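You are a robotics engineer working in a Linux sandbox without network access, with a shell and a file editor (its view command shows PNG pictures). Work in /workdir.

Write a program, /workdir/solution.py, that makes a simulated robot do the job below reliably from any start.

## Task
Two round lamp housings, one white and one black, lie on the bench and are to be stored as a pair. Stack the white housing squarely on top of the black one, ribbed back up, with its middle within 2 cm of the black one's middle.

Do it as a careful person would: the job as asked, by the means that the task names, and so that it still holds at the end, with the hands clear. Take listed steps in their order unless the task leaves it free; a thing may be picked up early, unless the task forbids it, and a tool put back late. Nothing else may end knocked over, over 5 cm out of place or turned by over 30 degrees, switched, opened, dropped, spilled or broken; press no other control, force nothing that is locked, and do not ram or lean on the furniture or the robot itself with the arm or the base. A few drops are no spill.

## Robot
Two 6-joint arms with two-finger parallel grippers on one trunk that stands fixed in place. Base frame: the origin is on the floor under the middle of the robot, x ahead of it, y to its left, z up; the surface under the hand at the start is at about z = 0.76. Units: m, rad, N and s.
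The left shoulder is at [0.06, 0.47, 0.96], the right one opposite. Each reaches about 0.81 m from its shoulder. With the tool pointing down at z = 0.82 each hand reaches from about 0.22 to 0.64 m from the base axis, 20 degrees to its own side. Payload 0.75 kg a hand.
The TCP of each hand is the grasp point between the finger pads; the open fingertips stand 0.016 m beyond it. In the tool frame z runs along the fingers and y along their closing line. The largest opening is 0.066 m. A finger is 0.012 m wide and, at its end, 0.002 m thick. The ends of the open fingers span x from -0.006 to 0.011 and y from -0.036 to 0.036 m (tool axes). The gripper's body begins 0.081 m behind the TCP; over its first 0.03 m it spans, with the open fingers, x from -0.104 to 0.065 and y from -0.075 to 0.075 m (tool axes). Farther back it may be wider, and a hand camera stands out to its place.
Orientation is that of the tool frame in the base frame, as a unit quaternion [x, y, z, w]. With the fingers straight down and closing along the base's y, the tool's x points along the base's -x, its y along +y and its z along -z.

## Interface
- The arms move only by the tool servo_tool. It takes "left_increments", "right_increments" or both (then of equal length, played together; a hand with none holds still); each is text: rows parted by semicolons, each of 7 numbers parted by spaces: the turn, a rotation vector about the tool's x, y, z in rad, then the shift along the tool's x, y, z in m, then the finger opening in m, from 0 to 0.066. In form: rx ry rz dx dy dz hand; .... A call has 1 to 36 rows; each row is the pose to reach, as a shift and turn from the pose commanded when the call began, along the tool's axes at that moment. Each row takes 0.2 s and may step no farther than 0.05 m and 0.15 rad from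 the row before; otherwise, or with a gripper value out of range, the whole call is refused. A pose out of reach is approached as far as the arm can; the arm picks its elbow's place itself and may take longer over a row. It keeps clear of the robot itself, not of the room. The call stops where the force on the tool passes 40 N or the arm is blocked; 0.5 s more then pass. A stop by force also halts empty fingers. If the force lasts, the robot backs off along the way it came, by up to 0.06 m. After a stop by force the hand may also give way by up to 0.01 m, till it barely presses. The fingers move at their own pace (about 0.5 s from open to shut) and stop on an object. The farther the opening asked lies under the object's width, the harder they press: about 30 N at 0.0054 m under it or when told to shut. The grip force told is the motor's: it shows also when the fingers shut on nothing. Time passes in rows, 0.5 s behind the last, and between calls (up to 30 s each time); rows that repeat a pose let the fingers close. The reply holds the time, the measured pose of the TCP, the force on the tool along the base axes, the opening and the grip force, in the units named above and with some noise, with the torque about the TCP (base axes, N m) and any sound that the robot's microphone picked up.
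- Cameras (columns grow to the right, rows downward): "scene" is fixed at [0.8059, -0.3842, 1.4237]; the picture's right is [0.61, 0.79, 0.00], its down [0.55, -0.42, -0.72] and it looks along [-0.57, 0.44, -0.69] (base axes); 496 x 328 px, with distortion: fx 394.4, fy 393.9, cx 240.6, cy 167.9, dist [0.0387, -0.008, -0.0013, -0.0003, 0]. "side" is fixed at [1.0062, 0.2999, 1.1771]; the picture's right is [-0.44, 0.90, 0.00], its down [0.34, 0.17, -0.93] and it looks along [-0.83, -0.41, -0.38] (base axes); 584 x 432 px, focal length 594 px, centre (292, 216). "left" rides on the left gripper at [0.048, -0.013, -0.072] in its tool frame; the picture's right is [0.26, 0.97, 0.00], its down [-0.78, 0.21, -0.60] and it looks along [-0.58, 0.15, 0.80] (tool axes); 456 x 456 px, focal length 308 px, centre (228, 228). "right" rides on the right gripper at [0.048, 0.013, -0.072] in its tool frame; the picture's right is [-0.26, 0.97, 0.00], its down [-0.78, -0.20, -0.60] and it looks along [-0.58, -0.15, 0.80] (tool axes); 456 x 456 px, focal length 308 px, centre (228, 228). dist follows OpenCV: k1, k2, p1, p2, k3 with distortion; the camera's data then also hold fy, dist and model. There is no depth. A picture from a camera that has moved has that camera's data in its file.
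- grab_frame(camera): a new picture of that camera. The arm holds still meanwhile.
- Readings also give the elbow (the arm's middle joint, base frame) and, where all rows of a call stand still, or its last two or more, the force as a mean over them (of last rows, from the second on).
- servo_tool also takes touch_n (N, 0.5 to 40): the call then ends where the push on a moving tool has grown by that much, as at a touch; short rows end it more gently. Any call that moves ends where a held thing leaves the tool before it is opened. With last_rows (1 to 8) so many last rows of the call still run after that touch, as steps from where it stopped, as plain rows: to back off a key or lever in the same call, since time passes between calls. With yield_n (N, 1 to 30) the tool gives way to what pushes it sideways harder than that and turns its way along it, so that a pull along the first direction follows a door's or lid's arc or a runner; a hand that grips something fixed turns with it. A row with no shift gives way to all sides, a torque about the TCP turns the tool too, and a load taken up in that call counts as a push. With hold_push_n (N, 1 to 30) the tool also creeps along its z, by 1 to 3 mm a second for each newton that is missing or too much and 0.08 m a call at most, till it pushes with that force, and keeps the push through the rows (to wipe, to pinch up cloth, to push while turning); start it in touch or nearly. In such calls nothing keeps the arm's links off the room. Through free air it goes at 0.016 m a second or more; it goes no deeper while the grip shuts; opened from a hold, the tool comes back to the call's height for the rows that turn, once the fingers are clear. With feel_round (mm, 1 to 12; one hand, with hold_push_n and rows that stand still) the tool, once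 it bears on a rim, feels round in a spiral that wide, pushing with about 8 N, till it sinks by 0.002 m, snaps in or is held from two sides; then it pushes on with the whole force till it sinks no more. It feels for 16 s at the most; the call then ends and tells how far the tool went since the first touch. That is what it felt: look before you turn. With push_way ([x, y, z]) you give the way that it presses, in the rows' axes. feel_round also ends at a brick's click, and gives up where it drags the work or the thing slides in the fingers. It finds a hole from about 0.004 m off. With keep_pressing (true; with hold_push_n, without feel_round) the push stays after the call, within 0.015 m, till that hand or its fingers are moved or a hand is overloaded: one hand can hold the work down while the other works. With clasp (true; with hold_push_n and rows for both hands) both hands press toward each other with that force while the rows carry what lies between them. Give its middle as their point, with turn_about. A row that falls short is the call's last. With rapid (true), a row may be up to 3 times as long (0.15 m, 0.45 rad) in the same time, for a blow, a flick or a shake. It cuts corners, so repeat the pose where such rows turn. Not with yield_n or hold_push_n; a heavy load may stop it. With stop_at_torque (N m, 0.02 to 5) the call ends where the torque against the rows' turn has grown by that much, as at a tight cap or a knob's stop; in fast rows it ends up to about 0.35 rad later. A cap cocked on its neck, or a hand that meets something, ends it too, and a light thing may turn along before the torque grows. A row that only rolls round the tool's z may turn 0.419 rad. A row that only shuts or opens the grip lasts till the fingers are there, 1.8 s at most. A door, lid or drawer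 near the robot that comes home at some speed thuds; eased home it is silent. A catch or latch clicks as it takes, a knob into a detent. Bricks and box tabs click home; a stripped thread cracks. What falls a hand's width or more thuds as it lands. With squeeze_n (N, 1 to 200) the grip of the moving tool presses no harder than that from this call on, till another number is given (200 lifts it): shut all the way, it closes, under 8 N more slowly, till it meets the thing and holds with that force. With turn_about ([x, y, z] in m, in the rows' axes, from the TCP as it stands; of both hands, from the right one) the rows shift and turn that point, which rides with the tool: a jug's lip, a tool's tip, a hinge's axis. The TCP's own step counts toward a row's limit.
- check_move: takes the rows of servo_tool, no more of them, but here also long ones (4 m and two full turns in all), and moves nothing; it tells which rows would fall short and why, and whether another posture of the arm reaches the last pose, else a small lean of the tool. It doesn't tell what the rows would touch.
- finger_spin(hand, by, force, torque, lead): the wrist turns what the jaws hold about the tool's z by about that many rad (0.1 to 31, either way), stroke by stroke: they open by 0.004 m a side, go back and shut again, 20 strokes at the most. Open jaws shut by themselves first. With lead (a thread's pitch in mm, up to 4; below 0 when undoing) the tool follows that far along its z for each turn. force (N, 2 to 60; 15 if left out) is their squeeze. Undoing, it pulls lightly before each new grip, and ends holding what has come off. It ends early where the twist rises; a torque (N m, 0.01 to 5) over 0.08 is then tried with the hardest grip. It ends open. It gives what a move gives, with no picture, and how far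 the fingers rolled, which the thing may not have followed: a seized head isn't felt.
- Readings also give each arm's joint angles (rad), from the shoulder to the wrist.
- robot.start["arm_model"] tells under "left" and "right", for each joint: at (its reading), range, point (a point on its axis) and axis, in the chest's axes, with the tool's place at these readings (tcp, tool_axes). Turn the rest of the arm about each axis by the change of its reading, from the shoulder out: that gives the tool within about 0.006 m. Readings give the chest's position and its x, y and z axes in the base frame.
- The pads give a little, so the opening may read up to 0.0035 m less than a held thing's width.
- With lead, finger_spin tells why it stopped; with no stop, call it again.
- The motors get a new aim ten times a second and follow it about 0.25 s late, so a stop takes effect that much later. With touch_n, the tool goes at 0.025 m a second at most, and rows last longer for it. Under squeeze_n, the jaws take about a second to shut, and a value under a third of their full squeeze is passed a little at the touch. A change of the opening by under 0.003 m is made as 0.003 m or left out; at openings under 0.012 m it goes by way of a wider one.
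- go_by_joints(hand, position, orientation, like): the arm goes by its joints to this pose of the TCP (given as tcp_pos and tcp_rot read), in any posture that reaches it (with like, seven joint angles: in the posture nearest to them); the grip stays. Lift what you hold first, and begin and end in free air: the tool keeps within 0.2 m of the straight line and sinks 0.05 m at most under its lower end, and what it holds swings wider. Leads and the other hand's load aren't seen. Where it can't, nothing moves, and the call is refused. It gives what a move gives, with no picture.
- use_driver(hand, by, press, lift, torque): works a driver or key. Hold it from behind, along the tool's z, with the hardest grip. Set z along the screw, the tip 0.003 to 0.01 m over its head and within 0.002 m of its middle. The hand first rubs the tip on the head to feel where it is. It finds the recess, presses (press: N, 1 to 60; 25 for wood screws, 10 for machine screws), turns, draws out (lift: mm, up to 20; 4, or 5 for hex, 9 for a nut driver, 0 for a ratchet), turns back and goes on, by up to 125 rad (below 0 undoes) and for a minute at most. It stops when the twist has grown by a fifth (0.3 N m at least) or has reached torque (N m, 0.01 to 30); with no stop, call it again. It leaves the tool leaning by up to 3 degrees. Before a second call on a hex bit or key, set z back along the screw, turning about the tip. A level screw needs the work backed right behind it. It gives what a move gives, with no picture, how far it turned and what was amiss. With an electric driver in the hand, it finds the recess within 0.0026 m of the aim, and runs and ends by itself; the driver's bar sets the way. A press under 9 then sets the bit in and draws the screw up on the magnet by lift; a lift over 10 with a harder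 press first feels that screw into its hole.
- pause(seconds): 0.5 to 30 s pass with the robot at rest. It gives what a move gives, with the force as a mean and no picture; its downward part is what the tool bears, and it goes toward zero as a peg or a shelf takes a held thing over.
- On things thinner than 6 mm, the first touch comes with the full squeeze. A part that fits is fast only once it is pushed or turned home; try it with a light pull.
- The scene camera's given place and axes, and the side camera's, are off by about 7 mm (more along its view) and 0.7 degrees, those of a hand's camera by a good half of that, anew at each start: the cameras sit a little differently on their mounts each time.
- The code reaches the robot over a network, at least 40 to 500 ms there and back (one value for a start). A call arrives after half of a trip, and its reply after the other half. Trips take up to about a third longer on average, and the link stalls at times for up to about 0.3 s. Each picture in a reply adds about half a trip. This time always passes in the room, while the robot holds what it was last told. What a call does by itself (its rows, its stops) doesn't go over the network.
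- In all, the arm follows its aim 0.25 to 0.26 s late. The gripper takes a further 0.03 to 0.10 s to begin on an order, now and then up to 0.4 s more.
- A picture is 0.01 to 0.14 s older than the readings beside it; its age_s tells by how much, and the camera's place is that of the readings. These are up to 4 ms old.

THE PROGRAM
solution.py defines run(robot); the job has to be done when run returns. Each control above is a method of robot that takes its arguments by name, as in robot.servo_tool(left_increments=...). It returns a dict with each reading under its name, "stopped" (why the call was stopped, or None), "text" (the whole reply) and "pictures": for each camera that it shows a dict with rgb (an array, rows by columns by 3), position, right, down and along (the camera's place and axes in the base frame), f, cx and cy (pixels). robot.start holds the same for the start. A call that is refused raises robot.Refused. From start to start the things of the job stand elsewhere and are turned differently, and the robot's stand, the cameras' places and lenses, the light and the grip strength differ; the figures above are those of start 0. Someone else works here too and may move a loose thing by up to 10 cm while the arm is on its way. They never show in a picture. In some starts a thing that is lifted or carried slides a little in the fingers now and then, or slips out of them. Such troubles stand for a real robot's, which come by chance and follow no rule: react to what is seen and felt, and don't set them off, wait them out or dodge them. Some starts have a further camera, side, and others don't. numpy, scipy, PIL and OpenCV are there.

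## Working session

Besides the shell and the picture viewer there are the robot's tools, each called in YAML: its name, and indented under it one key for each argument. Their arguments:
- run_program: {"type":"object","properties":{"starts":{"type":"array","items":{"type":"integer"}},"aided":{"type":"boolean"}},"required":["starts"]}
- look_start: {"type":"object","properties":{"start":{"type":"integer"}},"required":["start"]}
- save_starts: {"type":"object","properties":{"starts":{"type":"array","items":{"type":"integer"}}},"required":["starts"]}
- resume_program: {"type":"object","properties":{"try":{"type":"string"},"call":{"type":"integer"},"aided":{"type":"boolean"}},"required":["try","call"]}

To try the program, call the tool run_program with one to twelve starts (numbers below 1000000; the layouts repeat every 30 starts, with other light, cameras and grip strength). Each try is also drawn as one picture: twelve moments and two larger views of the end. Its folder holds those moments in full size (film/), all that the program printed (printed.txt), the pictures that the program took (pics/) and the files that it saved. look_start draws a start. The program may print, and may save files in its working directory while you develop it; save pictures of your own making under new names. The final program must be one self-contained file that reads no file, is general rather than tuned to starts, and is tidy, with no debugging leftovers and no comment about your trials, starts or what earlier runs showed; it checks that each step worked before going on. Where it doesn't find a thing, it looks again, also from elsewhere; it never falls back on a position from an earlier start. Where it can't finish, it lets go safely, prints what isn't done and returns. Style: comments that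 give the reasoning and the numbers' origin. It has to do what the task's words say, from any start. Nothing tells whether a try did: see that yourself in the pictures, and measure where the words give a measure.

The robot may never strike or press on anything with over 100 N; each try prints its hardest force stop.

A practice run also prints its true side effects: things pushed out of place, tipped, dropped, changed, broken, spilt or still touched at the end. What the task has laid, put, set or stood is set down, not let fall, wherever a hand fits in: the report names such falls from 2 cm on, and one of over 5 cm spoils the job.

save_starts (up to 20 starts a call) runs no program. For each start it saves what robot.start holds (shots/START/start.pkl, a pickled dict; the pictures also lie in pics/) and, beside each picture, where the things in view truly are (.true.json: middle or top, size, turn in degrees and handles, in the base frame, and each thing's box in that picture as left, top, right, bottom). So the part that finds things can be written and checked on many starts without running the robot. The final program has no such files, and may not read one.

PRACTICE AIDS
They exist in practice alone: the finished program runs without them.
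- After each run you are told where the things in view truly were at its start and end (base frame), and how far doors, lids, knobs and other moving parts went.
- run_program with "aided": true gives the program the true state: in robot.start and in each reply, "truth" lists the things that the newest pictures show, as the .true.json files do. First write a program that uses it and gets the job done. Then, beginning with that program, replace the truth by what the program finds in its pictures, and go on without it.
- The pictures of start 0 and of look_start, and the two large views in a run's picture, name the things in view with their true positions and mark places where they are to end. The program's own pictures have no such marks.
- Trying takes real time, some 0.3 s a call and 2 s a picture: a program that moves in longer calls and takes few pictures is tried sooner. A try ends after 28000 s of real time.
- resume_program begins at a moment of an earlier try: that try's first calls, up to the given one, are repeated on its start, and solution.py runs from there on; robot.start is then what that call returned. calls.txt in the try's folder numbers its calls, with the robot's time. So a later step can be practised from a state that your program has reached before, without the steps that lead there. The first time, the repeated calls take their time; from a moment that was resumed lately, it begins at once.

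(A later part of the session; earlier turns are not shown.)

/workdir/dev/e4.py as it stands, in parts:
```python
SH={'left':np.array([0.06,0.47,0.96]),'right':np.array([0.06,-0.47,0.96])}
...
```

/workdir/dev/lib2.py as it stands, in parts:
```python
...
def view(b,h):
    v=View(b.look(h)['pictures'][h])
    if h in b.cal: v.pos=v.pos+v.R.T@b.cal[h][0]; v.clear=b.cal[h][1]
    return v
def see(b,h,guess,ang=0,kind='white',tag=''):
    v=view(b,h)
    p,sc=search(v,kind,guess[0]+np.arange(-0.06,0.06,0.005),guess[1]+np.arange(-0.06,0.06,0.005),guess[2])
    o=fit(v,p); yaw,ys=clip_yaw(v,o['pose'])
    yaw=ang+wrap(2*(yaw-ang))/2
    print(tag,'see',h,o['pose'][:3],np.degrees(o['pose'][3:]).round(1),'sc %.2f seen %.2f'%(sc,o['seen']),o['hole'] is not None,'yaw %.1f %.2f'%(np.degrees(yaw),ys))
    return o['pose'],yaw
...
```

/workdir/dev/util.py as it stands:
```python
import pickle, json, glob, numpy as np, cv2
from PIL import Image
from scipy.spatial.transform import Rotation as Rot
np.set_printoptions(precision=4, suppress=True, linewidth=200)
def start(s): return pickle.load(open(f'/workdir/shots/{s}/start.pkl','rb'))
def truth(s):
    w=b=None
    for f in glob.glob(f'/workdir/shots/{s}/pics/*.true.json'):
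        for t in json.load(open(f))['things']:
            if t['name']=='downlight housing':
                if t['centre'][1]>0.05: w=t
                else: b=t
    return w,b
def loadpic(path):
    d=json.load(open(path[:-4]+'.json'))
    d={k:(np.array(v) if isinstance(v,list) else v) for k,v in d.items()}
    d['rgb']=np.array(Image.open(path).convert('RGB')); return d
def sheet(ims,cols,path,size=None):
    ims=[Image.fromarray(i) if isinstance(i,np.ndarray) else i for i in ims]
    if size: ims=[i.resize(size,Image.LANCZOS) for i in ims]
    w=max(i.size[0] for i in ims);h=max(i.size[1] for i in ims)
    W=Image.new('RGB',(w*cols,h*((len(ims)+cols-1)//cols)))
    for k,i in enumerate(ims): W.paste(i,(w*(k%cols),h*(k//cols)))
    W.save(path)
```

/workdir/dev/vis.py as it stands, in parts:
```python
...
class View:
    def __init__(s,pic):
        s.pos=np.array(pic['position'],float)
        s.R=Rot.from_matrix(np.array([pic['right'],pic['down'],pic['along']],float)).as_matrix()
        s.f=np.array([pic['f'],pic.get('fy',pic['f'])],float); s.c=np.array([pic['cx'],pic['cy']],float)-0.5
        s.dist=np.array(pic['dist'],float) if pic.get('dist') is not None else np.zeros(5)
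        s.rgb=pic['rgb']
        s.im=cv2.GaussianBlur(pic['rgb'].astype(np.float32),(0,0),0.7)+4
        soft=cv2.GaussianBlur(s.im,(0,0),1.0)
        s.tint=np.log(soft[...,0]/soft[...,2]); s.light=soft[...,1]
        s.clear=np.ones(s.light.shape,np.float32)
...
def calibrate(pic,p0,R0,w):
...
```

View /workdir/dev/tmp.png

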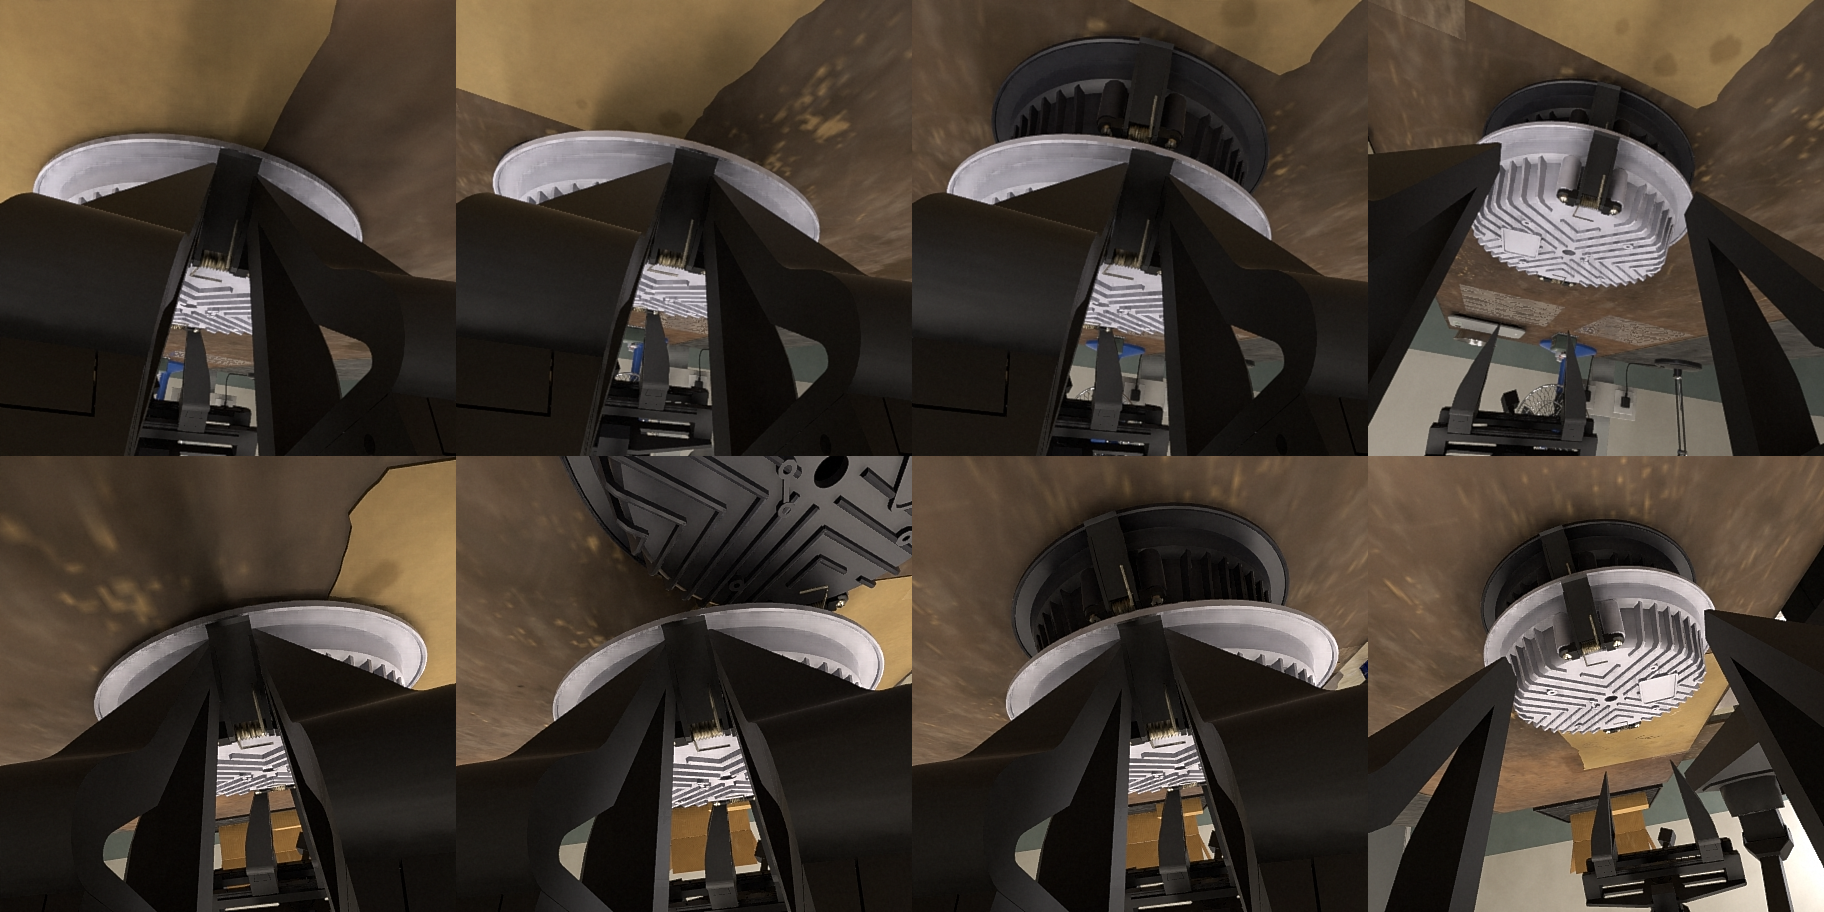

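```bash
mkdir -p /workdir/src; cd /workdir/src; cat > a_head.py <<'EOF'
"""Stack the white lamp housing squarely on the black one, ribbed back up.

A housing is 172 mm across and the jaws open to 66 mm, so the only holds that it offers are its
two spring clips, which stand opposite each other. One pinched clip is enough to bring it, low over
the bench, to where both arms reach it. For the lift onto the black one each hand pinches a clip,
so that it cannot swing.

The arms' readings are off by millimetres and degrees, so each hand is steered by its own camera,
which shares those errors; the fixed cameras only tell where to begin. Whatever goes amiss, the
answer is the same: set the housing down, let go, look afresh and plan from what is seen.

Poses are 4 x 4 frames in the base frame. A housing's frame has its origin in the middle of its
foot, z through its ribbed back and x toward a clip. Units: m, rad.
"""
from collections import namedtuple

import cv2
import numpy as np
from scipy.optimize import least_squares
from scipy.spatial.transform import Rotation

HANDS = ("left", "right")
UP = np.array([0.0, 0.0, 1.0])
BENCH_Z = 0.76  # given; heights that matter are taken from where the housing lay

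# The housing's shape as circles (radius, height), measured in close pictures of it.
FLANGE_LOW, FLANGE_TOP = (0.086, 0.002), (0.086, 0.0027)
STEP = (0.073, 0.012)
DRUM_TOP = (0.067, 0.035)
BACK_Z = 0.037  # the ribbed back with its middle hole
STACK_Z = 0.039  # the foot of one housing that stands on another

# The outline of a finger as its hand's camera sees it (tool frame, y outward from the pad),
# measured in the pictures: the near edge up to the tip, across the tip, back along the far edge.
FINGER = np.array([[0.0169, 0.0205, -0.025], [0.0087, 0.0022, 0.016], [0.0087, -0.0002, 0.016],
                   [-0.001, -0.0002, 0.016], [-0.0208, 0.0052, -0.04]])
FINGERTIP = np.array([0.004, 0.0, 0.016])  # the middle of that tip
OPEN, SHUT = 0.066, 0.0


class Trouble(Exception):
    """A step did not work out, or the bench is not as it was when the step was planned."""


# ---------------------------------------------------------------------------------- geometry

def frame(origin=(0, 0, 0), turn=(0, 0, 0)):
    """The frame, or array of frames, at these origins, turned by these rotation vectors."""
    origin, turn = np.broadcast_arrays(np.array(origin, float), np.array(turn, float))
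    pose = np.zeros(origin.shape[:-1] + (4, 4))
    axes = Rotation.from_rotvec(turn.reshape(-1, 3).copy()).as_matrix()
    pose[..., :3, :3] = axes.reshape(origin.shape + (3,))
    pose[..., :3, 3] = origin
    pose[..., 3, 3] = 1
    return pose


def spin(angle):
    return frame(turn=np.multiply.outer(angle, UP))


def level(xy, height=0.0, yaw=0.0):
    """The frame of a housing held level, with its foot so high over the bench."""
    xy = np.asarray(xy, float)
    z = np.full(xy.shape[:-1] + (1,), BENCH_Z + height)
    return frame(np.concatenate([xy, z], -1)) @ spin(yaw)


def placed(pose, points):
    return np.asarray(points) @ np.swapaxes(pose[..., :3, :3], -1, -2) + pose[..., None, :3, 3]


def xy_of(pose):
    return pose[..., :2, 3]


def yaw_of(pose):
    return np.arctan2(pose[..., 1, 0], pose[..., 0, 0])


def length(vectors):
    return np.linalg.norm(vectors, axis=-1)


def wrap(angle, period=2 * np.pi):
    return (angle + period / 2) % period - period / 2


def circle(radius, height, count):
    angles = np.arange(count) * 2 * np.pi / count
    return np.c_[radius * np.cos(angles), radius * np.sin(angles), np.full(count, height)]


def grid(middle, reach, pitch):
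    """Points in the plane, up to `reach` (one number, or one for x and y each) from the middle."""
    xs, ys = (np.arange(-r, r + pitch / 2, pitch) for r in np.broadcast_to(reach, 2))
    return np.stack(np.meshgrid(xs, ys), -1).reshape(-1, 2) + middle


def resting(xy, black_xy, yaw=0.0):
    """How the white housing lies when let go at xy: on the black one, aslant on it, or beside."""
    away = np.asarray(xy) - black_xy
    apart = np.maximum(length(away), 1e-6)
    on_top = apart < DRUM_TOP[0]
    # Aslant, its outer rim is on the bench and its underside on the edge of the black one's back.
    overlap = FLANGE_TOP[0] - DRUM_TOP[0]
    aslant = ~on_top & (apart < FLANGE_TOP[0] + DRUM_TOP[0])
    slope = np.where(aslant, np.arctan2(STACK_Z, apart + overlap), 0.0)
    height = np.where(on_top, STACK_Z, FLANGE_TOP[0] * np.sin(slope))
    hinge = np.stack([-away[..., 1], away[..., 0], 0 * apart], -1) / apart[..., None]
    origin = np.concatenate([xy, BENCH_Z + height[..., None]], -1)
    return frame(origin, hinge * slope[..., None]) @ spin(yaw)


EOF
cat > b_vision.py <<'EOF'
# ------------------------------------------------------------------------------------ vision
# Both housings are colourless, the bench and the card on it are brown. So things are told apart by
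# their tint, log(red / blue), which no lamp's brightness changes: within 0.1 of zero on a housing,
# 0.28 and more on the bench. The white one is 1.4 times as bright as the bench and more, the black
# one at most about as bright.

Sighting = namedtuple("Sighting", "pose share")  # share: how much of the outline was confirmed


def ramp(values, low, high):
    return np.clip((values - low) / (high - low), 0, 1)


def sample(image, pixels):
    """The image between its pixels; 0 outside of it."""
    table = np.asarray(pixels, np.float32).reshape(-1, pixels.shape[-2], 2)
    return cv2.remap(image, table, None, cv2.INTER_LINEAR).reshape(pixels.shape[:-1])


class View:
    """A picture with its camera, and a mask of the pixels that nothing known stands in front of."""

    def __init__(self, picture):
        self.origin = np.array(picture["position"], float)
        axes = np.array([picture[name] for name in ("right", "down", "along")], float)
        self.axes = Rotation.from_matrix(axes).as_matrix()
        self.focal = np.array([picture["f"], picture.get("fy") or picture["f"]], float)
        self.centre = np.array([picture["cx"], picture["cy"]], float) - 0.5
        self.distortion = np.zeros(5) if picture.get("dist") is None else picture["dist"]
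        # The blur takes the grain out; the 4 keeps the tint of nearly black pixels steady.
        rgb = cv2.GaussianBlur(picture["rgb"].astype(np.float32), (0, 0), 0.7) + 4
        self.red, self.green, self.blue = cv2.split(rgb)
        red, self.light, blue = cv2.split(cv2.GaussianBlur(rgb, (0, 0), 1.0))
        self.tint = np.log(red / blue)
        brown = self.light[self.tint > 0.28]
        self.bench_light = np.median(brown) if brown.size else np.median(self.light)
        self.clear = np.ones(self.light.shape, np.float32)

    def project(self, points):
        local = (np.asarray(points) - self.origin) @ self.axes.T
        x, y = (np.clip(local[..., i] / np.maximum(local[..., 2], 1e-3), -9, 9) for i in (0, 1))
        k1, k2, p1, p2, k3 = self.distortion
        r2 = np.minimum(x * x + y * y, 1.5)  # far outside the picture the polynomial folds back
        radial = 1 + r2 * (k1 + r2 * (k2 + r2 * k3))
        bent = [x * radial + 2 * p1 * x * y + p2 * (r2 + 2 * x * x),
                y * radial + p1 * (r2 + 2 * y * y) + 2 * p2 * x * y]
        return np.stack(bent, -1) * self.focal + self.centre

    def scale(self, pose):
        """Pixels to the metre at that pose."""
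        return self.focal[0] / length(pose[:3, 3] - self.origin)

    def shows(self, pixels):
        return sample(self.clear, pixels) > 0.99

    def hide(self, pixels, margin=4):
        """Mask the convex patch that these pixels span."""
        hull = cv2.convexHull(np.round(pixels).astype(np.int32))
        cv2.fillConvexPoly(self.clear, hull, 0)
        cv2.polylines(self.clear, [hull], True, 0, 2 * margin)

    def hide_housing(self, pose):
        body = np.vstack([circle(*FLANGE_LOW, 48), circle(DRUM_TOP[0], STACK_Z, 48)])
        self.hide(self.project(placed(pose, body)), max(2, round(0.002 * self.scale(pose))))

    def hide_ball(self, middle, radius):
        if (middle - self.origin) @ self.axes[2] > radius:
            self.hide(self.project(middle + circle(radius, 0, 12) @ self.axes))

    def hide_arm(self, tool, elbow):
        """Mask a dark arm, lest it pass for the black housing: fingers, body, then the links."""
        fingers, body, wrist = placed(tool, [[0, 0, -0.03], [-0.02, 0, -0.11], [0, 0, -0.2]])
        self.hide_ball(fingers, 0.045)
        self.hide_ball(body, 0.08)
        for middle in np.vstack([np.linspace(body, wrist, 4), np.linspace(wrist, elbow, 9)]):
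            self.hide_ball(middle, 0.045)

    def hide_own_fingers(self, tool, opening):
        for finger in finger_outlines(opening):
            pixels = self.project(placed(tool, finger))
            # Both edges run on straight to the picture's border.
            pixels[[0, 4]] += 4 * (pixels[[0, 4]] - pixels[[1, 3]])
            self.hide(pixels)
        if opening < 0.05:
            # Closing jaws bring their knuckles into view; they fill all below this edge.
            knuckles = [[x, y, z] for x, z in ((0.019, -0.03), (-0.03, -0.07)) for y in (-0.1, 0.1)]
            self.hide(self.project(placed(tool, knuckles)))


def finger_outlines(opening):
    return [(FINGER + [0, opening / 2, 0]) * [1, side, 1] for side in (-1, 1)]


def mount_error(view, tool, opening):
    """Where a hand's camera truly sits, from where its own open fingers appear.

    Gives the shift from its stated place (tool axes) and the share of the outline that agrees.
    """
    points, outward = [], []
    for side, finger in zip((1, -1), finger_outlines(opening)):
        for corner, count in ((0, 14), (2, 5), (3, 20)):
            edge = placed(tool, np.linspace(finger[corner], finger[corner + 1], count + 2)[1:-1])
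            du, dv = np.diff(view.project(edge[[0, -1]]), axis=0)[0]
            points.append(edge)
            outward.append(np.tile(side * np.array([dv, -du]) / np.hypot(du, dv), (count, 1)))
    points, outward = np.vstack(points), np.vstack(outward)

    # First try all shifts up to four times the stated error: dark finger inside, brighter outside.
    shifts = np.vstack([np.c_[across, np.full(len(across), depth)]
                        for across in [grid(0, 0.013, 0.001)]
                        for depth in np.linspace(-0.015, 0.015, 11)]) @ view.axes
    pixels = view.project(points - shifts[:, None])
    inside, outside = (sample(view.red, pixels + step * outward) for step in (-4, 4))
    agreement = ramp(outside - inside, 15, 45) * (inside > 0) * (inside < 85)
    shift = shifts[np.argmax(agreement.mean(1))]

    for reach in (8, 4):
        steps = np.arange(-reach - 1, reach + 1.1, 0.5)
        pixels = view.project(points - shift)
        profile = sample(view.red, pixels[:, None] + steps[:, None] * outward[:, None])
        rise = profile[:, 4:] - profile[:, :-4]
        found = pixels + steps[2:-2][rise.argmax(1)][:, None] * outward
        sharp = (rise.max(1) > 15) & (profile.min(1) > 0)
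        if sharp.sum() < 20:
            return np.zeros(3), 0.0
        result = least_squares(
            lambda trial: np.sum((view.project(points - trial) - found) * outward, 1)[sharp],
            shift, loss="cauchy", x_scale=1e-3)
        shift = result.x
    return tool[:3, :3].T @ shift, np.sum(np.abs(result.fun) < 1.5) / len(points)


def likeliest(view, colour, poses):
    """Of these poses, the one with the housing's colour inside and none of it all round."""
    inner = view.project(placed(poses, np.vstack(
        [circle(0.03, BACK_Z, 8), circle(0.058, BACK_Z, 16), circle(0.078, FLANGE_TOP[1], 24)])))
    # All round means 14 mm beyond the flange, or beyond the drum where that hides the flange.
    middle = view.project(placed(poses, [[0, 0, 0.015]]))
    low, high = (view.project(placed(poses, circle(*ring, 24))) for ring in ((0.1, 0), (0.08, BACK_Z)))
    outer = np.where((length(high - middle) > length(low - middle))[..., None], high, low)

    grey = ramp(view.tint, 0.24, 0.14)
    bright = ramp(view.light / view.bench_light, 1.15, 1.4).astype(np.float32)
    own = grey * (bright if colour == "white" else 1 - bright)
    around = 1 - grey
    if colour == "white":
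        around = np.maximum(around, 0.7 * (1 - bright))  # it may lie on the black one
    score = 1.0
    for image, pixels in ((own, inner), (around, outer)):
        shown = view.shows(pixels)
        score *= (sample(image, pixels) * shown).sum(1) / (shown.sum(1) + 4)  # few points, low score
    return poses[np.argmax(score)], score.max()


def outline(view, pose):
    """Points of the housing that lie on its outline in the picture, their normals and weights."""
    rings = [circle(*ring, 90) for ring in (FLANGE_LOW, FLANGE_TOP, DRUM_TOP, STEP)]
    pixels = [view.project(placed(pose, ring)) for ring in rings]
    hulls = [cv2.convexHull(np.vstack(part).astype(np.float32)) for part in (pixels[:2], pixels[2:])]
    rows = []
    # The drum's top is a row of fins: a ragged edge, which counts for less.
    for ring, curve, weight in zip(rings, pixels, (1.0, 1.0, 0.4)):
        du, dv = (np.roll(curve, -1, 0) - np.roll(curve, 1, 0)).T
        normals = np.c_[dv, -du] / (np.hypot(du, dv)[:, None] + 1e-9)
        normals *= np.sign(np.sum(normals * (curve - curve.mean(0))))
        for point, normal, beyond in zip(ring, normals, (curve + 0.2 * normals).tolist()):
            if all(cv2.pointPolygonTest(hull, tuple(beyond), False) < 0 for hull in hulls):
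                rows.append([*point, *normal, weight])
    rows = np.reshape(rows, (-1, 6))
    return rows[:, :3], rows[:, 3:5], rows[:, 5]


def edges(view, colour, pixels, normals, reach):
    """Along each normal, the step from housing to background: its pixel, and whether there is one."""
    steps = np.arange(-reach - 3, reach + 3.1, 0.5)
    lines = pixels[:, None] + steps[:, None] * normals[:, None]
    tint, light, shown = sample(view.tint, lines), sample(view.light, lines), view.shows(lines)
    inside, outside = np.s_[:, :-12], np.s_[:, 12:]  # 3 pixels to either side of each step
    border = (tint[outside] > np.maximum(tint[inside] + 0.1, 0.17))
    if colour == "white":
        profile = -sample(view.blue, lines)
        border |= light[outside] < np.minimum(0.55 * light[inside], view.bench_light)
        border &= light[inside] > 0.8 * view.bench_light
    else:
        profile = sample(view.red - view.blue, lines)
    border &= (tint[inside] < 0.2) & shown[inside] & shown[outside]
    steps = steps[6:-6]
    rise = np.where(border, profile[:, 8:-4] - profile[:, 4:-8], 0) * (1 - 0.3 * (steps / reach) ** 2)
    best = rise.argmax(1)
    found = (rise.max(1) > 4) & (np.abs(steps[best]) < reach)
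    return pixels + steps[best][:, None] * normals, found


def middle_hole(view, pose):
    """The pixel of the dark hole in the middle of the back, or None if that isn't plain to see."""
    scale = view.scale(pose)
    reach = max(3, int(0.012 * scale))
    patch = np.round(view.project(placed(pose, [[0, 0, BACK_Z]]))) + grid(0, reach, 1)
    shown = view.shows(patch)
    if shown.mean() < 0.9:
        return None
    # Blurred to the hole's size, so that the thin shadows between the ribs fade.
    light = sample(cv2.GaussianBlur(view.green, (0, 0), max(0.7, 0.0022 * scale)), patch)
    patch, light = patch[shown], light[shown]
    darkest, usual = light.argmin(), np.median(light)
    if light[darkest] > 0.72 * usual or np.abs(patch[darkest] - patch.mean(0)).max() > reach - 1:
        return None
    weights = np.maximum((usual + light[darkest]) / 2 - light, 0)
    weights *= length(patch - patch[darkest]) <= 0.006 * scale + 1
    return weights @ patch / weights.sum()


def fit(view, colour, guess, height_slack=0.03, lean_slack=0.1):
    """Shift and lean the guess till its outline lies on the picture's edges; None if it won't."""
    def moved(change):
        return frame(guess[:3, 3] + change[:3], [*change[3:], 0]) @ frame(-guess[:3, 3]) @ guess

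    def misfit(change):
        return np.sum((view.project(placed(moved(change), points)) - targets) * normals, 1) * weights

    def residuals(change):
        parts = [misfit(change)[found], change[2:] / [height_slack, lean_slack, lean_slack]]
        if hole is not None:
            # The hole tells height from distance, so it counts as much as six edge points.
            parts += 6 * [view.project(placed(moved(change), [[0, 0, BACK_Z]]))[0] - hole]
        return np.concatenate(parts)

    change, scale = np.zeros(5), view.scale(guess)
    for reach in (0.02, 0.012, 0.006, 0.004, 0.003):  # from a rough guess to the nearest edges
        points, normals, weights = outline(view, moved(change))
        if len(points) == 0:
            return None
        pixels = view.project(placed(moved(change), points))
        targets, found = edges(view, colour, pixels, normals, max(3, round(reach * scale)))
        if found.sum() < 12:
            return None
        hole = middle_hole(view, moved(change)) if reach < 0.01 else None
        change = least_squares(residuals, change, loss="cauchy", f_scale=max(0.6, reach * scale / 8),
                               x_scale=[0.01, 0.01, 0.01, 0.1, 0.1]).x
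    confirmed = np.sum(found & (np.abs(misfit(change)) < max(1, 0.0006 * scale)))
    if confirmed < max(16, 0.5 * view.shows(pixels).sum()):
        return None
    return Sighting(moved(change), confirmed / len(points))


def find(view, colour, poses, **slack):
    """Look for a housing at all these poses; a Sighting, or None."""
    pose, score = likeliest(view, colour, poses)
    return fit(view, colour, pose, **slack) if score > 0.2 else None


def toward_clip(view, pose):
    """The white housing's pose, turned by the least that points its x at a clip; or None."""
    # The dark parts: the hinge on the back's edge, and the blade sloping down to the flange.
    hinge = [(0.067, across, 0.036) for across in (-0.014, -0.008, 0.008, 0.014)]
    blade = [(radius, across, height) for across in (-0.005, 0, 0.005)
             for radius, height in ((0.072, 0.032), (0.077, 0.0255), (0.082, 0.019))]
    clips = np.vstack([hinge + blade, np.multiply(hinge + blade, [-1, -1, 1])])
    turned = pose @ spin(np.radians(np.arange(-90, 90)))
    pixels = view.project(placed(turned, clips))
    back = view.project(placed(pose, circle(0.04, BACK_Z, 24)))
    if not view.shows(back).any():
        return None
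    white = np.median(sample(view.light, back)[view.shows(back)])
    dark = (ramp(sample(view.light, pixels) / white, 0.45, 0.25) * view.shows(pixels)).mean(1)
    dark = np.mean([np.roll(dark, degrees) for degrees in range(-3, 4)], 0)
    return turned[dark.argmax()] if dark.max() > 0.12 else None


EOF
cd /workdir/dev; cat > v1.py <<'EOF'
from util import *
import sys,time
exec(open('/workdir/src/a_head.py').read()+open('/workdir/src/b_vision.py').read())
import vis
def tool(st,h):
    return frame(st[h+'_tcp_pos'],Rotation.from_quat(st[h+'_tcp_rot']).as_rotvec())
P=level(grid((0.5,0),(0.3,0.6),0.01))
for s in range(30):
    st=start(s); tw,tb=truth(s); line='%2d'%s
    for cam in ('scene','side','left','right'):
        t0=time.time()
        def mk():
            v=View(st['pictures'][cam])
            if cam in HANDS:
                T=tool(st,cam); sh,g=mount_error(v,T,st[cam+'_width']); v.origin+=T[:3,:3]@sh; v.hide_own_fingers(T,st[cam+'_width'])
                o=vis.calibrate(st['pictures'][cam],T[:3,3],T[:3,:3],st[cam+'_width'])
                d=np.linalg.norm(v.axes.T@o[0]-T[:3,:3]@sh)
                if d>0.0007 or g<0.7: print('   cal',s,cam,sh,g,d,o[2])
            for h in HANDS:
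                if h!=cam: v.hide_arm(tool(st,h),np.array(st[h+'_elbow']))
            return v
        v=mk(); line+=' |'+cam[:2]
        for col,t in (('white',tw),('black',tb)):
            p,sc=likeliest(v,col,P); o=find(v,col,P)
            if o is None: line+=' %s -- %.2f/%3d      '%(col[0],sc,1000*length(xy_of(p)-t['centre'][:2])); continue
            line+=' %s %.2f %.2f %3d,%3d'%(col[0],sc,o.share,1000*length(xy_of(o.pose)-t['centre'][:2]),1000*(o.pose[2,3]-0.76))
            if col=='white':
                c=toward_clip(v,o.pose); line+=' y%4s'%('--' if c is None else '%d'%np.degrees(wrap(yaw_of(c)-np.radians(t['yaw']),np.pi)))
                v.hide_housing(o.pose)
    print(line)
print(time.time()-t0)
EOF
python3 v1.py
```

```text
 0 |sc w 0.76 0.99  13, 11 y   0 b 0.75 0.87  12, 14 |si w 0.77 0.89   9,  0 y   0 b 0.78 0.95   7,  2 |le w 0.58 0.71   7,  0 y   2 b -- 0.32/483       |ri w -- 0.17/ 11       b 0.77 0.90   5,  0
 1 |sc w 0.75 0.95   4,  8 y  -1 b 0.76 0.94   4, 14 |si w 0.70 0.96   6,  5 y  -2 b 0.79 0.81   4,  4 |le w 0.52 0.90  24, -3 y   0 b -- 0.32/473       |ri w -- 0.16/276       b 0.79 0.91  20,  3
 2 |sc w 0.76 0.95  10, 11 y  -2 b 0.75 0.97  10,  7 |si w 0.74 0.98   3, 10 y   1 b 0.78 0.85   4,  5 |le w 0.70 0.77  22,  9 y  -1 b -- 0.24/560       |ri w -- 0.06/857       b 0.77 0.89  25,  7
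 3 |sc w 0.67 0.64   7, -5 y   1 b 0.79 1.00  11,  0 |si w 0.72 0.96   5,  4 y  -2 b 0.78 0.98   5,  2 |le w 0.51 0.35   3,  2 y   0 b -- 0.18/438       |ri w -- 0.02/249       b 0.73 0.81   5,  0
 4 |sc w 0.75 0.96   8,  2 y  -2 b 0.77 1.00   9,  4 |si w 0.75 0.92   2, 12 y   1 b 0.79 0.90   0, 10 |le w 0.53 0.85  16,  0 y   3 b -- 0.30/591       |ri w -- 0.20/217       b 0.79 0.95  15,  0
 5 |sc w 0.76 0.98   8, -9 y   0 b 0.79 0.92  10, -5 |si w 0.72 0.86   5,  0 y   1 b 0.76 1.00   8, -4 |le w 0.70 0.83  14,  0 y   0 b -- 0.20/589       |ri w -- 0.24/248       b 0.70 0.55  10,  1
 6 |sc w 0.77 0.96   4,-15 y   1 b 0.78 0.92   5,-11 |si w 0.73 0.97   4,  6 y  -2 b 0.75 0.93   4,  5 |le w 0.71 0.77  11,  3 y   0 b -- 0.28/607       |ri w -- 0.07/241       b 0.76 0.88   9,  0
   cal 7 left [ 0.0078  0.0015 -0.0029] 0.6538461538461539 4.662392590636372e-05 0.6923076923076923
 7 |sc w 0.76 0.95   7,  4 y   0 b 0.79 1.00   9, 11 |si w 0.73 0.97  11, -3 y  -1 b 0.77 0.83   9, -1 |le w -- 0.09/513       b -- 0.22/778       |ri w -- 0.16/195       b 0.79 0.95  14, -2
 8 |sc w 0.76 0.97  15,-13 y   0 b 0.79 0.93  16, -4 |si w 0.71 0.97   2,  0 y   2 b 0.59 0.81   2, -3 |le w 0.73 0.93  16,  2 y   5 b -- 0.30/682       |ri w -- 0.12/222       b 0.71 0.51  20,  2
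 9 |sc w 0.64 0.49   3,  2 y   0 b 0.69 0.99   3, -4 |si w 0.76 0.97   0, 11 y   0 b 0.77 0.93   0,  8 |le w 0.58 0.76  26, 12 y  -2 b 0.42 0.27  28,  2 |ri w -- 0.05/394       b 0.65 0.51   7,  1
10 |sc w 0.72 0.95  17, -9 y  -1 b 0.71 0.90  25, -1 |si w 0.76 0.96  12,  1 y   2 b 0.78 1.00   7, -2 |le w 0.64 0.93  14,  0 y  -3 b -- 0.26/563       |ri w -- 0.05/745       b 0.78 0.94  16,  2
11 |sc w 0.76 0.96   1,  9 y  -1 b 0.78 0.94   1, 12 |si w 0.67 0.81  17, -5 y  -5 b 0.78 0.99  14, -2 |le w 0.55 0.94  27,-10 y   1 b -- 0.30/422       |ri w -- 0.03/425       b 0.78 0.88  13, -2
   cal 12 left [ 0.0016  0.0068 -0.0089] 0.48717948717948717 0.012860517717828701 0.5641025641025641
12 |sc w 0.75 0.92  12, -6 y   1 b 0.79 0.95  14, -8 |si w 0.73 0.99  15,  5 y   0 b 0.75 0.99  15,  5 |le w -- 0.00/834       b -- 0.08/737       |ri w -- 0.22/129       b 0.75 0.89  22,  0
   cal 13 left [-0.0008 -0.0023 -0.0089] 0.6153846153846154 9.415536560007166e-05 0.6025641025641025
13 |sc w 0.76 0.92   6, -7 y   1 b 0.68 0.96   9, -6 |si w 0.73 0.96   3,  5 y   1 b 0.72 0.77   1,  5 |le w -- 0.06/513       b -- 0.24/734       |ri w -- 0.13/253       b 0.77 0.83  14,  4
14 |sc w 0.75 0.97   6,  6 y  -1 b 0.77 0.97   9,  5 |si w 0.71 0.84   4,  9 y   1 b 0.79 1.00   9,  6 |le w 0.60 0.91  17,  5 y  -1 b -- 0.26/541       |ri w -- 0.03/475       b 0.62 0.59   2,  0
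15 |sc w 0.76 0.96  15,  1 y   0 b 0.75 0.93  16,  5 |si w 0.73 0.98   3, 13 y  -1 b 0.79 0.97   5, 10 |le w 0.63 0.75   6, -1 y   1 b -- 0.23/520       |ri w -- 0.21/ 38       b 0.78 0.91   8,  1
16 |sc w 0.76 0.98  11,-13 y  -1 b 0.79 0.93  10, -1 |si w 0.75 0.93   9, -3 y   2 b 0.72 0.98   8,  1 |le w 0.72 0.83  10,  4 y  -1 b -- 0.19/602       |ri w -- 0.05/644       b 0.74 0.71  13,  6
17 |sc w 0.72 0.77  21, -2 y   0 b 0.77 0.90  14,  6 |si w 0.75 0.98   8,  7 y  -2 b 0.78 0.97   7,  4 |le w 0.75 0.83   9,  1 y   1 b -- 0.27/759       |ri w -- 0.04/501       b 0.75 0.82  11,  2
18 |sc w 0.77 0.95  12,  6 y  -1 b 0.75 0.93  26, 15 |si w 0.72 0.76   7, -3 y  -5 b 0.73 1.00  11, -5 |le w 0.69 0.90  19,  0 y   4 b -- 0.32/509       |ri w -- 0.03/394       b 0.79 0.95  10,  0
19 |sc w 0.75 0.95  13, -7 y   1 b 0.74 0.99  15, -3 |si w 0.72 0.98   7, 10 y  -2 b 0.75 0.90   7,  8 |le w 0.75 0.93   5,  2 y   2 b -- 0.26/712       |ri w -- 0.28/258       b 0.79 0.94  32,  6
20 |sc w 0.63 0.62   6, -5 y  -1 b 0.79 1.00  11,  3 |si w 0.62 0.96   3, 15 y  -1 b 0.61 0.77   5, 13 |le w 0.74 0.94  17,  8 y   3 b -- 0.27/336       |ri w -- 0.05/309       b 0.76 0.86  14,  0
21 |sc w 0.77 0.95   4, 13 y   0 b 0.79 1.00   4, 15 |si w 0.73 1.00  11,  1 y   1 b 0.78 1.00  10,  4 |le w 0.66 0.95  20,  8 y   2 b -- 0.31/ 27       |ri w -- 0.23/177       b 0.73 0.93  33,-11
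22 |sc w 0.73 0.97   9, -6 y   0 b 0.79 1.00   4, -2 |si w 0.69 0.74  12,  6 y   2 b 0.69 0.81  20,  7 |le w 0.76 0.96   9,  5 y  -1 b -- 0.31/642       |ri w -- 0.10/218       b 0.78 0.95  14, -4
23 |sc w 0.76 0.97  12, 17 y  -1 b 0.79 1.00   8, 15 |si w 0.70 0.73   5, -1 y   0 b 0.72 0.97   4, -4 |le w 0.65 0.75  26, -5 y   1 b -- 0.31/692       |ri w -- 0.19/214       b 0.78 0.96   7, -2
24 |sc w 0.77 0.95   8, -3 y   0 b 0.75 0.96   5,  3 |si w 0.75 0.92  11,  1 y   0 b 0.79 0.87  11,  0 |le w 0.71 0.80   6,  1 y   1 b -- 0.29/448       |ri w -- 0.18/275       b 0.75 0.76  15,  5
25 |sc w 0.76 0.97   7,  6 y  -1 b 0.76 0.99   5,  7 |si w 0.75 0.92   4,  2 y   1 b 0.77 0.99   4,  1 |le w 0.56 0.94   8,  4 y   4 b -- 0.32/489       |ri w -- 0.08/257       b 0.66 0.54   7,  1
   cal 26 right [-0.0023  0.0041  0.003 ] 0.7051282051282052 0.001517556346948096 0.6666666666666666
26 |sc w 0.76 0.97  14,  1 y  -1 b 0.78 0.91  15,  4 |si w 0.74 0.96   3,  2 y   1 b 0.78 1.00   4,  1 |le w 0.57 0.68  11,  1 y   1 b -- 0.24/632       |ri w -- 0.23/205       b 0.77 0.95  14, -4
27 |sc w 0.70 0.72   6,  7 y   0 b 0.78 0.95   5,  7 |si w 0.73 0.97   5,  0 y  -2 b 0.79 0.99   6,  0 |le w 0.63 0.92   9,  1 y   4 b -- 0.27/439       |ri w -- 0.10/276       b 0.78 0.97  14,  3
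28 |sc w 0.70 0.79   6, 19 y  -2 b 0.78 0.93  16, 37 |si w 0.76 0.95   3,  8 y   0 b 0.79 0.98   2,  6 |le w 0.62 0.90  12, 11 y   1 b -- 0.24/523       |ri w -- 0.19/249       b 0.79 0.95   6,  0
29 |sc w 0.77 0.96   4, 13 y  -1 b 0.77 0.92   5, 21 |si w 0.75 0.98   5,  5 y   0 b 0.77 0.94   6,  4 |le w 0.62 0.82   7,  0 y   1 b -- 0.29/726       |ri w -- 0.03/407       b 0.77 0.90  12,  1
0.4047577381134033
```

```bash
cd /workdir/dev; cat > dv.py <<'EOF'
from util import *
import sys,time
exec(open('/workdir/src/a_head.py').read()+open('/workdir/src/b_vision.py').read())
def tool(st,h):
    return frame(st[h+'_tcp_pos'],Rotation.from_quat(st[h+'_tcp_rot']).as_rotvec())
def camT(p):
    T=np.eye(4); T[:3,:3]=Rotation.from_matrix(np.array([p['right'],p['down'],p['along']]).T).as_matrix(); T[:3,3]=p['position']; return T
def drawv(v,rgb,poses):
    im=rgb.copy().astype(np.float32); im[v.clear<1]=im[v.clear<1]*0.6+[0,0,70]; im=im.clip(0,255).astype(np.uint8)
    for p,c in poses:
        if p is None: continue
        for q in v.project(placed(p,outline(v,p)[0])): cv2.circle(im,tuple(int(round(x*16)) for x in q),16,c,-1,cv2.LINE_AA,4)
    return im
def lean_of(p): return np.degrees([-p[1,2],p[0,2]]).round(1)
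EOF
cat > v2.py <<'EOF'
from dv import *
st=start(0); D='/workdir/runs/006_start0/pics/'
M={};SH={}
for h in HANDS:
    T=tool(st,h); M[h]=np.linalg.inv(camT(st['pictures'][h]))@T; SH[h]=mount_error(View(st['pictures'][h]),T,0.066)[0]
ims=[]
for n,w,xy,z in [('022_left',.066,(.456,.044),0),('027_left',.066,(.456,.044),0),('037_left',.0126,(.454,.043),0),('045_left',.0126,(.421,-.062),.06),('049_left',.0126,(.378,-.171),.055),('056_left',.0126,(.378,-.171),.039),('060_left',.066,(.378,-.169),.039),('063_left',.066,(.378,-.168),.039),
   ('023_right',.066,(.456,.044),0),('028_right',.066,(.456,.044),0),('038_right',.0126,(.454,.043),0),('046_right',.0126,(.421,-.062),.06),('050_right',.0126,(.378,-.171),.055),('057_right',.0126,(.378,-.171),.039),('061_right',.066,(.378,-.169),.039),('064_right',.066,(.378,-.168),.039)]:
    h=n[4:]; pic=loadpic(D+n+'.png'); T=camT(pic)@M[h]
    v=View(pic); v.origin+=T[:3,:3]@SH[h]; v.hide_own_fingers(T,w)
    P=level(grid(np.array(xy)+.002,0.05,0.005),z)
    sc=likeliest(v,'white',P)[1]
    o=find(v,'white',P); line='%10s %.2f '%(n,sc); b=None
    if o:
        line+='W %s %s sh %.2f '%(((o.pose[:3,3]-[*xy,.76+z])*1000).round(1),lean_of(o.pose),o.share)
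        c=toward_clip(v,o.pose@spin(np.radians(96))); line+='yaw %s '%(None if c is None else round(np.degrees(yaw_of(c))))
        v.hide_housing(o.pose)
        P=level(grid(xy,0.13,0.005)); p,sc=likeliest(v,'black',P); b=find(v,'black',P,height_slack=0.005,lean_slack=0.05)
        line+='| sc %.2f %s '%(sc,((xy_of(p)-[.38,-.169])*1000).round())
        if b: line+='B %s %s sh %.2f off %s true %s'%(((b.pose[:3,3]-[.38,-.169,.76])*1000).round(1),lean_of(b.pose),b.share,((xy_of(b.pose)-xy_of(o.pose))*1000).round(1),((np.array([.38,-.169])-xy)*1000).round())
    print(line)
    ims.append(drawv(v,pic['rgb'],[(o and o.pose,(0,255,0)),(b and b.pose,(255,255,0))]))
sheet(ims[2:8]+ims[10:],4,'tmp.png')
EOF
python3 v2.py
```

```text
  022_left 0.76 W [ 3.3 -0.8  4.5] [-0.6  2.1] sh 0.81 yaw 100 | sc 0.31 [ 1. 83.] 
  027_left 0.67 W [ 3.4 -0.7  4.8] [-0.9  2.3] sh 0.69 yaw 100 | sc 0.23 [ 56. 133.] 
  037_left 0.42 W [ 4.2  2.1 13.7] [-8.1  3. ] sh 0.19 yaw None | sc 0.00 [-56.  82.] 
  045_left 0.49 W [ 4.   1.4 11.1] [1.2 1. ] sh 0.32 yaw None | sc 0.00 [-89. -23.] 
  049_left 0.45 W [ 4.  -0.2  3.3] [-2.3  1.6] sh 0.30 yaw None | sc 0.56 [-2. -7.] B [ 2.8 -0.8  3.8] [-2.4  1.4] sh 0.44 off [0.8 1.4] true [2. 2.]
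  056_left 0.47 W [5.2 0.6 4. ] [-2.3  1.3] sh 0.31 yaw None | sc 0.56 [3. 3.] B [ 3.4 -0.6  3.7] [-2.3  1.4] sh 0.42 off [0.2 0.8] true [2. 2.]
  060_left 0.36 W [10.3 -9.7  5.9] [-0.5  2.6] sh 0.44 yaw 102 | sc 0.51 [-2. -5.] B [ 3.3 -0.2  3.2] [-2.   1.4] sh 0.38 off [-5.   9.5] true [2. 0.]
  063_left 0.62 W [4.7 1.3 4.9] [-1.9  1.3] sh 0.63 yaw 99 | sc 0.51 [-2.  1.] B [ 4.3 -0.6  3.5] [-1.9  1.1] sh 0.42 off [ 1.6 -2.9] true [ 2. -1.]
 023_right 0.75 W [ 0.  -1.6 -0.7] [-1.4  2.3] sh 0.82 yaw 94 | sc 0.00 [151. 163.] 
 028_right 0.74 W [ 0.1 -1.5 -0.6] [-1.   2.6] sh 0.71 yaw 94 | sc 0.03 [ 91. 203.] 
 038_right 0.47 W [ 2.3 -0.2  4.8] [3.9 2.5] sh 0.24 yaw None | sc 0.00 [-56.  82.] 
 046_right 0.43 W [ 1.4 -0.  12.2] [8.7 0.8] sh 0.26 yaw None | sc 0.31 [  1. -13.] B [-8.3 -5.   1.8] [ 2.7 -2.3] sh 0.17 off [ -50.6 -111.9] true [ -41. -107.]
 050_right 0.45 W [ 0.  -1.2  3.2] [2.3 1.9] sh 0.26 yaw None | sc 0.50 [3. 3.] B [-1.6 -1.6 -0.5] [0.7 2.1] sh 0.45 off [0.4 1.5] true [2. 2.]
 057_right 0.43 W [ 1.1 -0.5  2.7] [2.8 2. ] sh 0.28 yaw None | sc 0.51 [ 3. -7.] B [-0.9 -1.4 -0.7] [0.3 2.1] sh 0.40 off [-0.1  1.1] true [2. 2.]
 061_right 0.50 W [-0.6 -3.8  1.6] [0.1 2.6] sh 0.45 yaw 94 | sc 0.48 [ 3. -5.] B [-1.1 -1.5 -0.1] [0.9 2.1] sh 0.37 off [1.5 2.3] true [2. 0.]
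 064_right 0.66 W [ 0.  -1.8 -2. ] [-1.7  2.2] sh 0.70 yaw 94 | sc 0.54 [-2. -9.] B [-1.2 -2.2 -1.4] [0.9 2.1] sh 0.43 off [ 0.8 -1.4] true [ 2. -1.]
```

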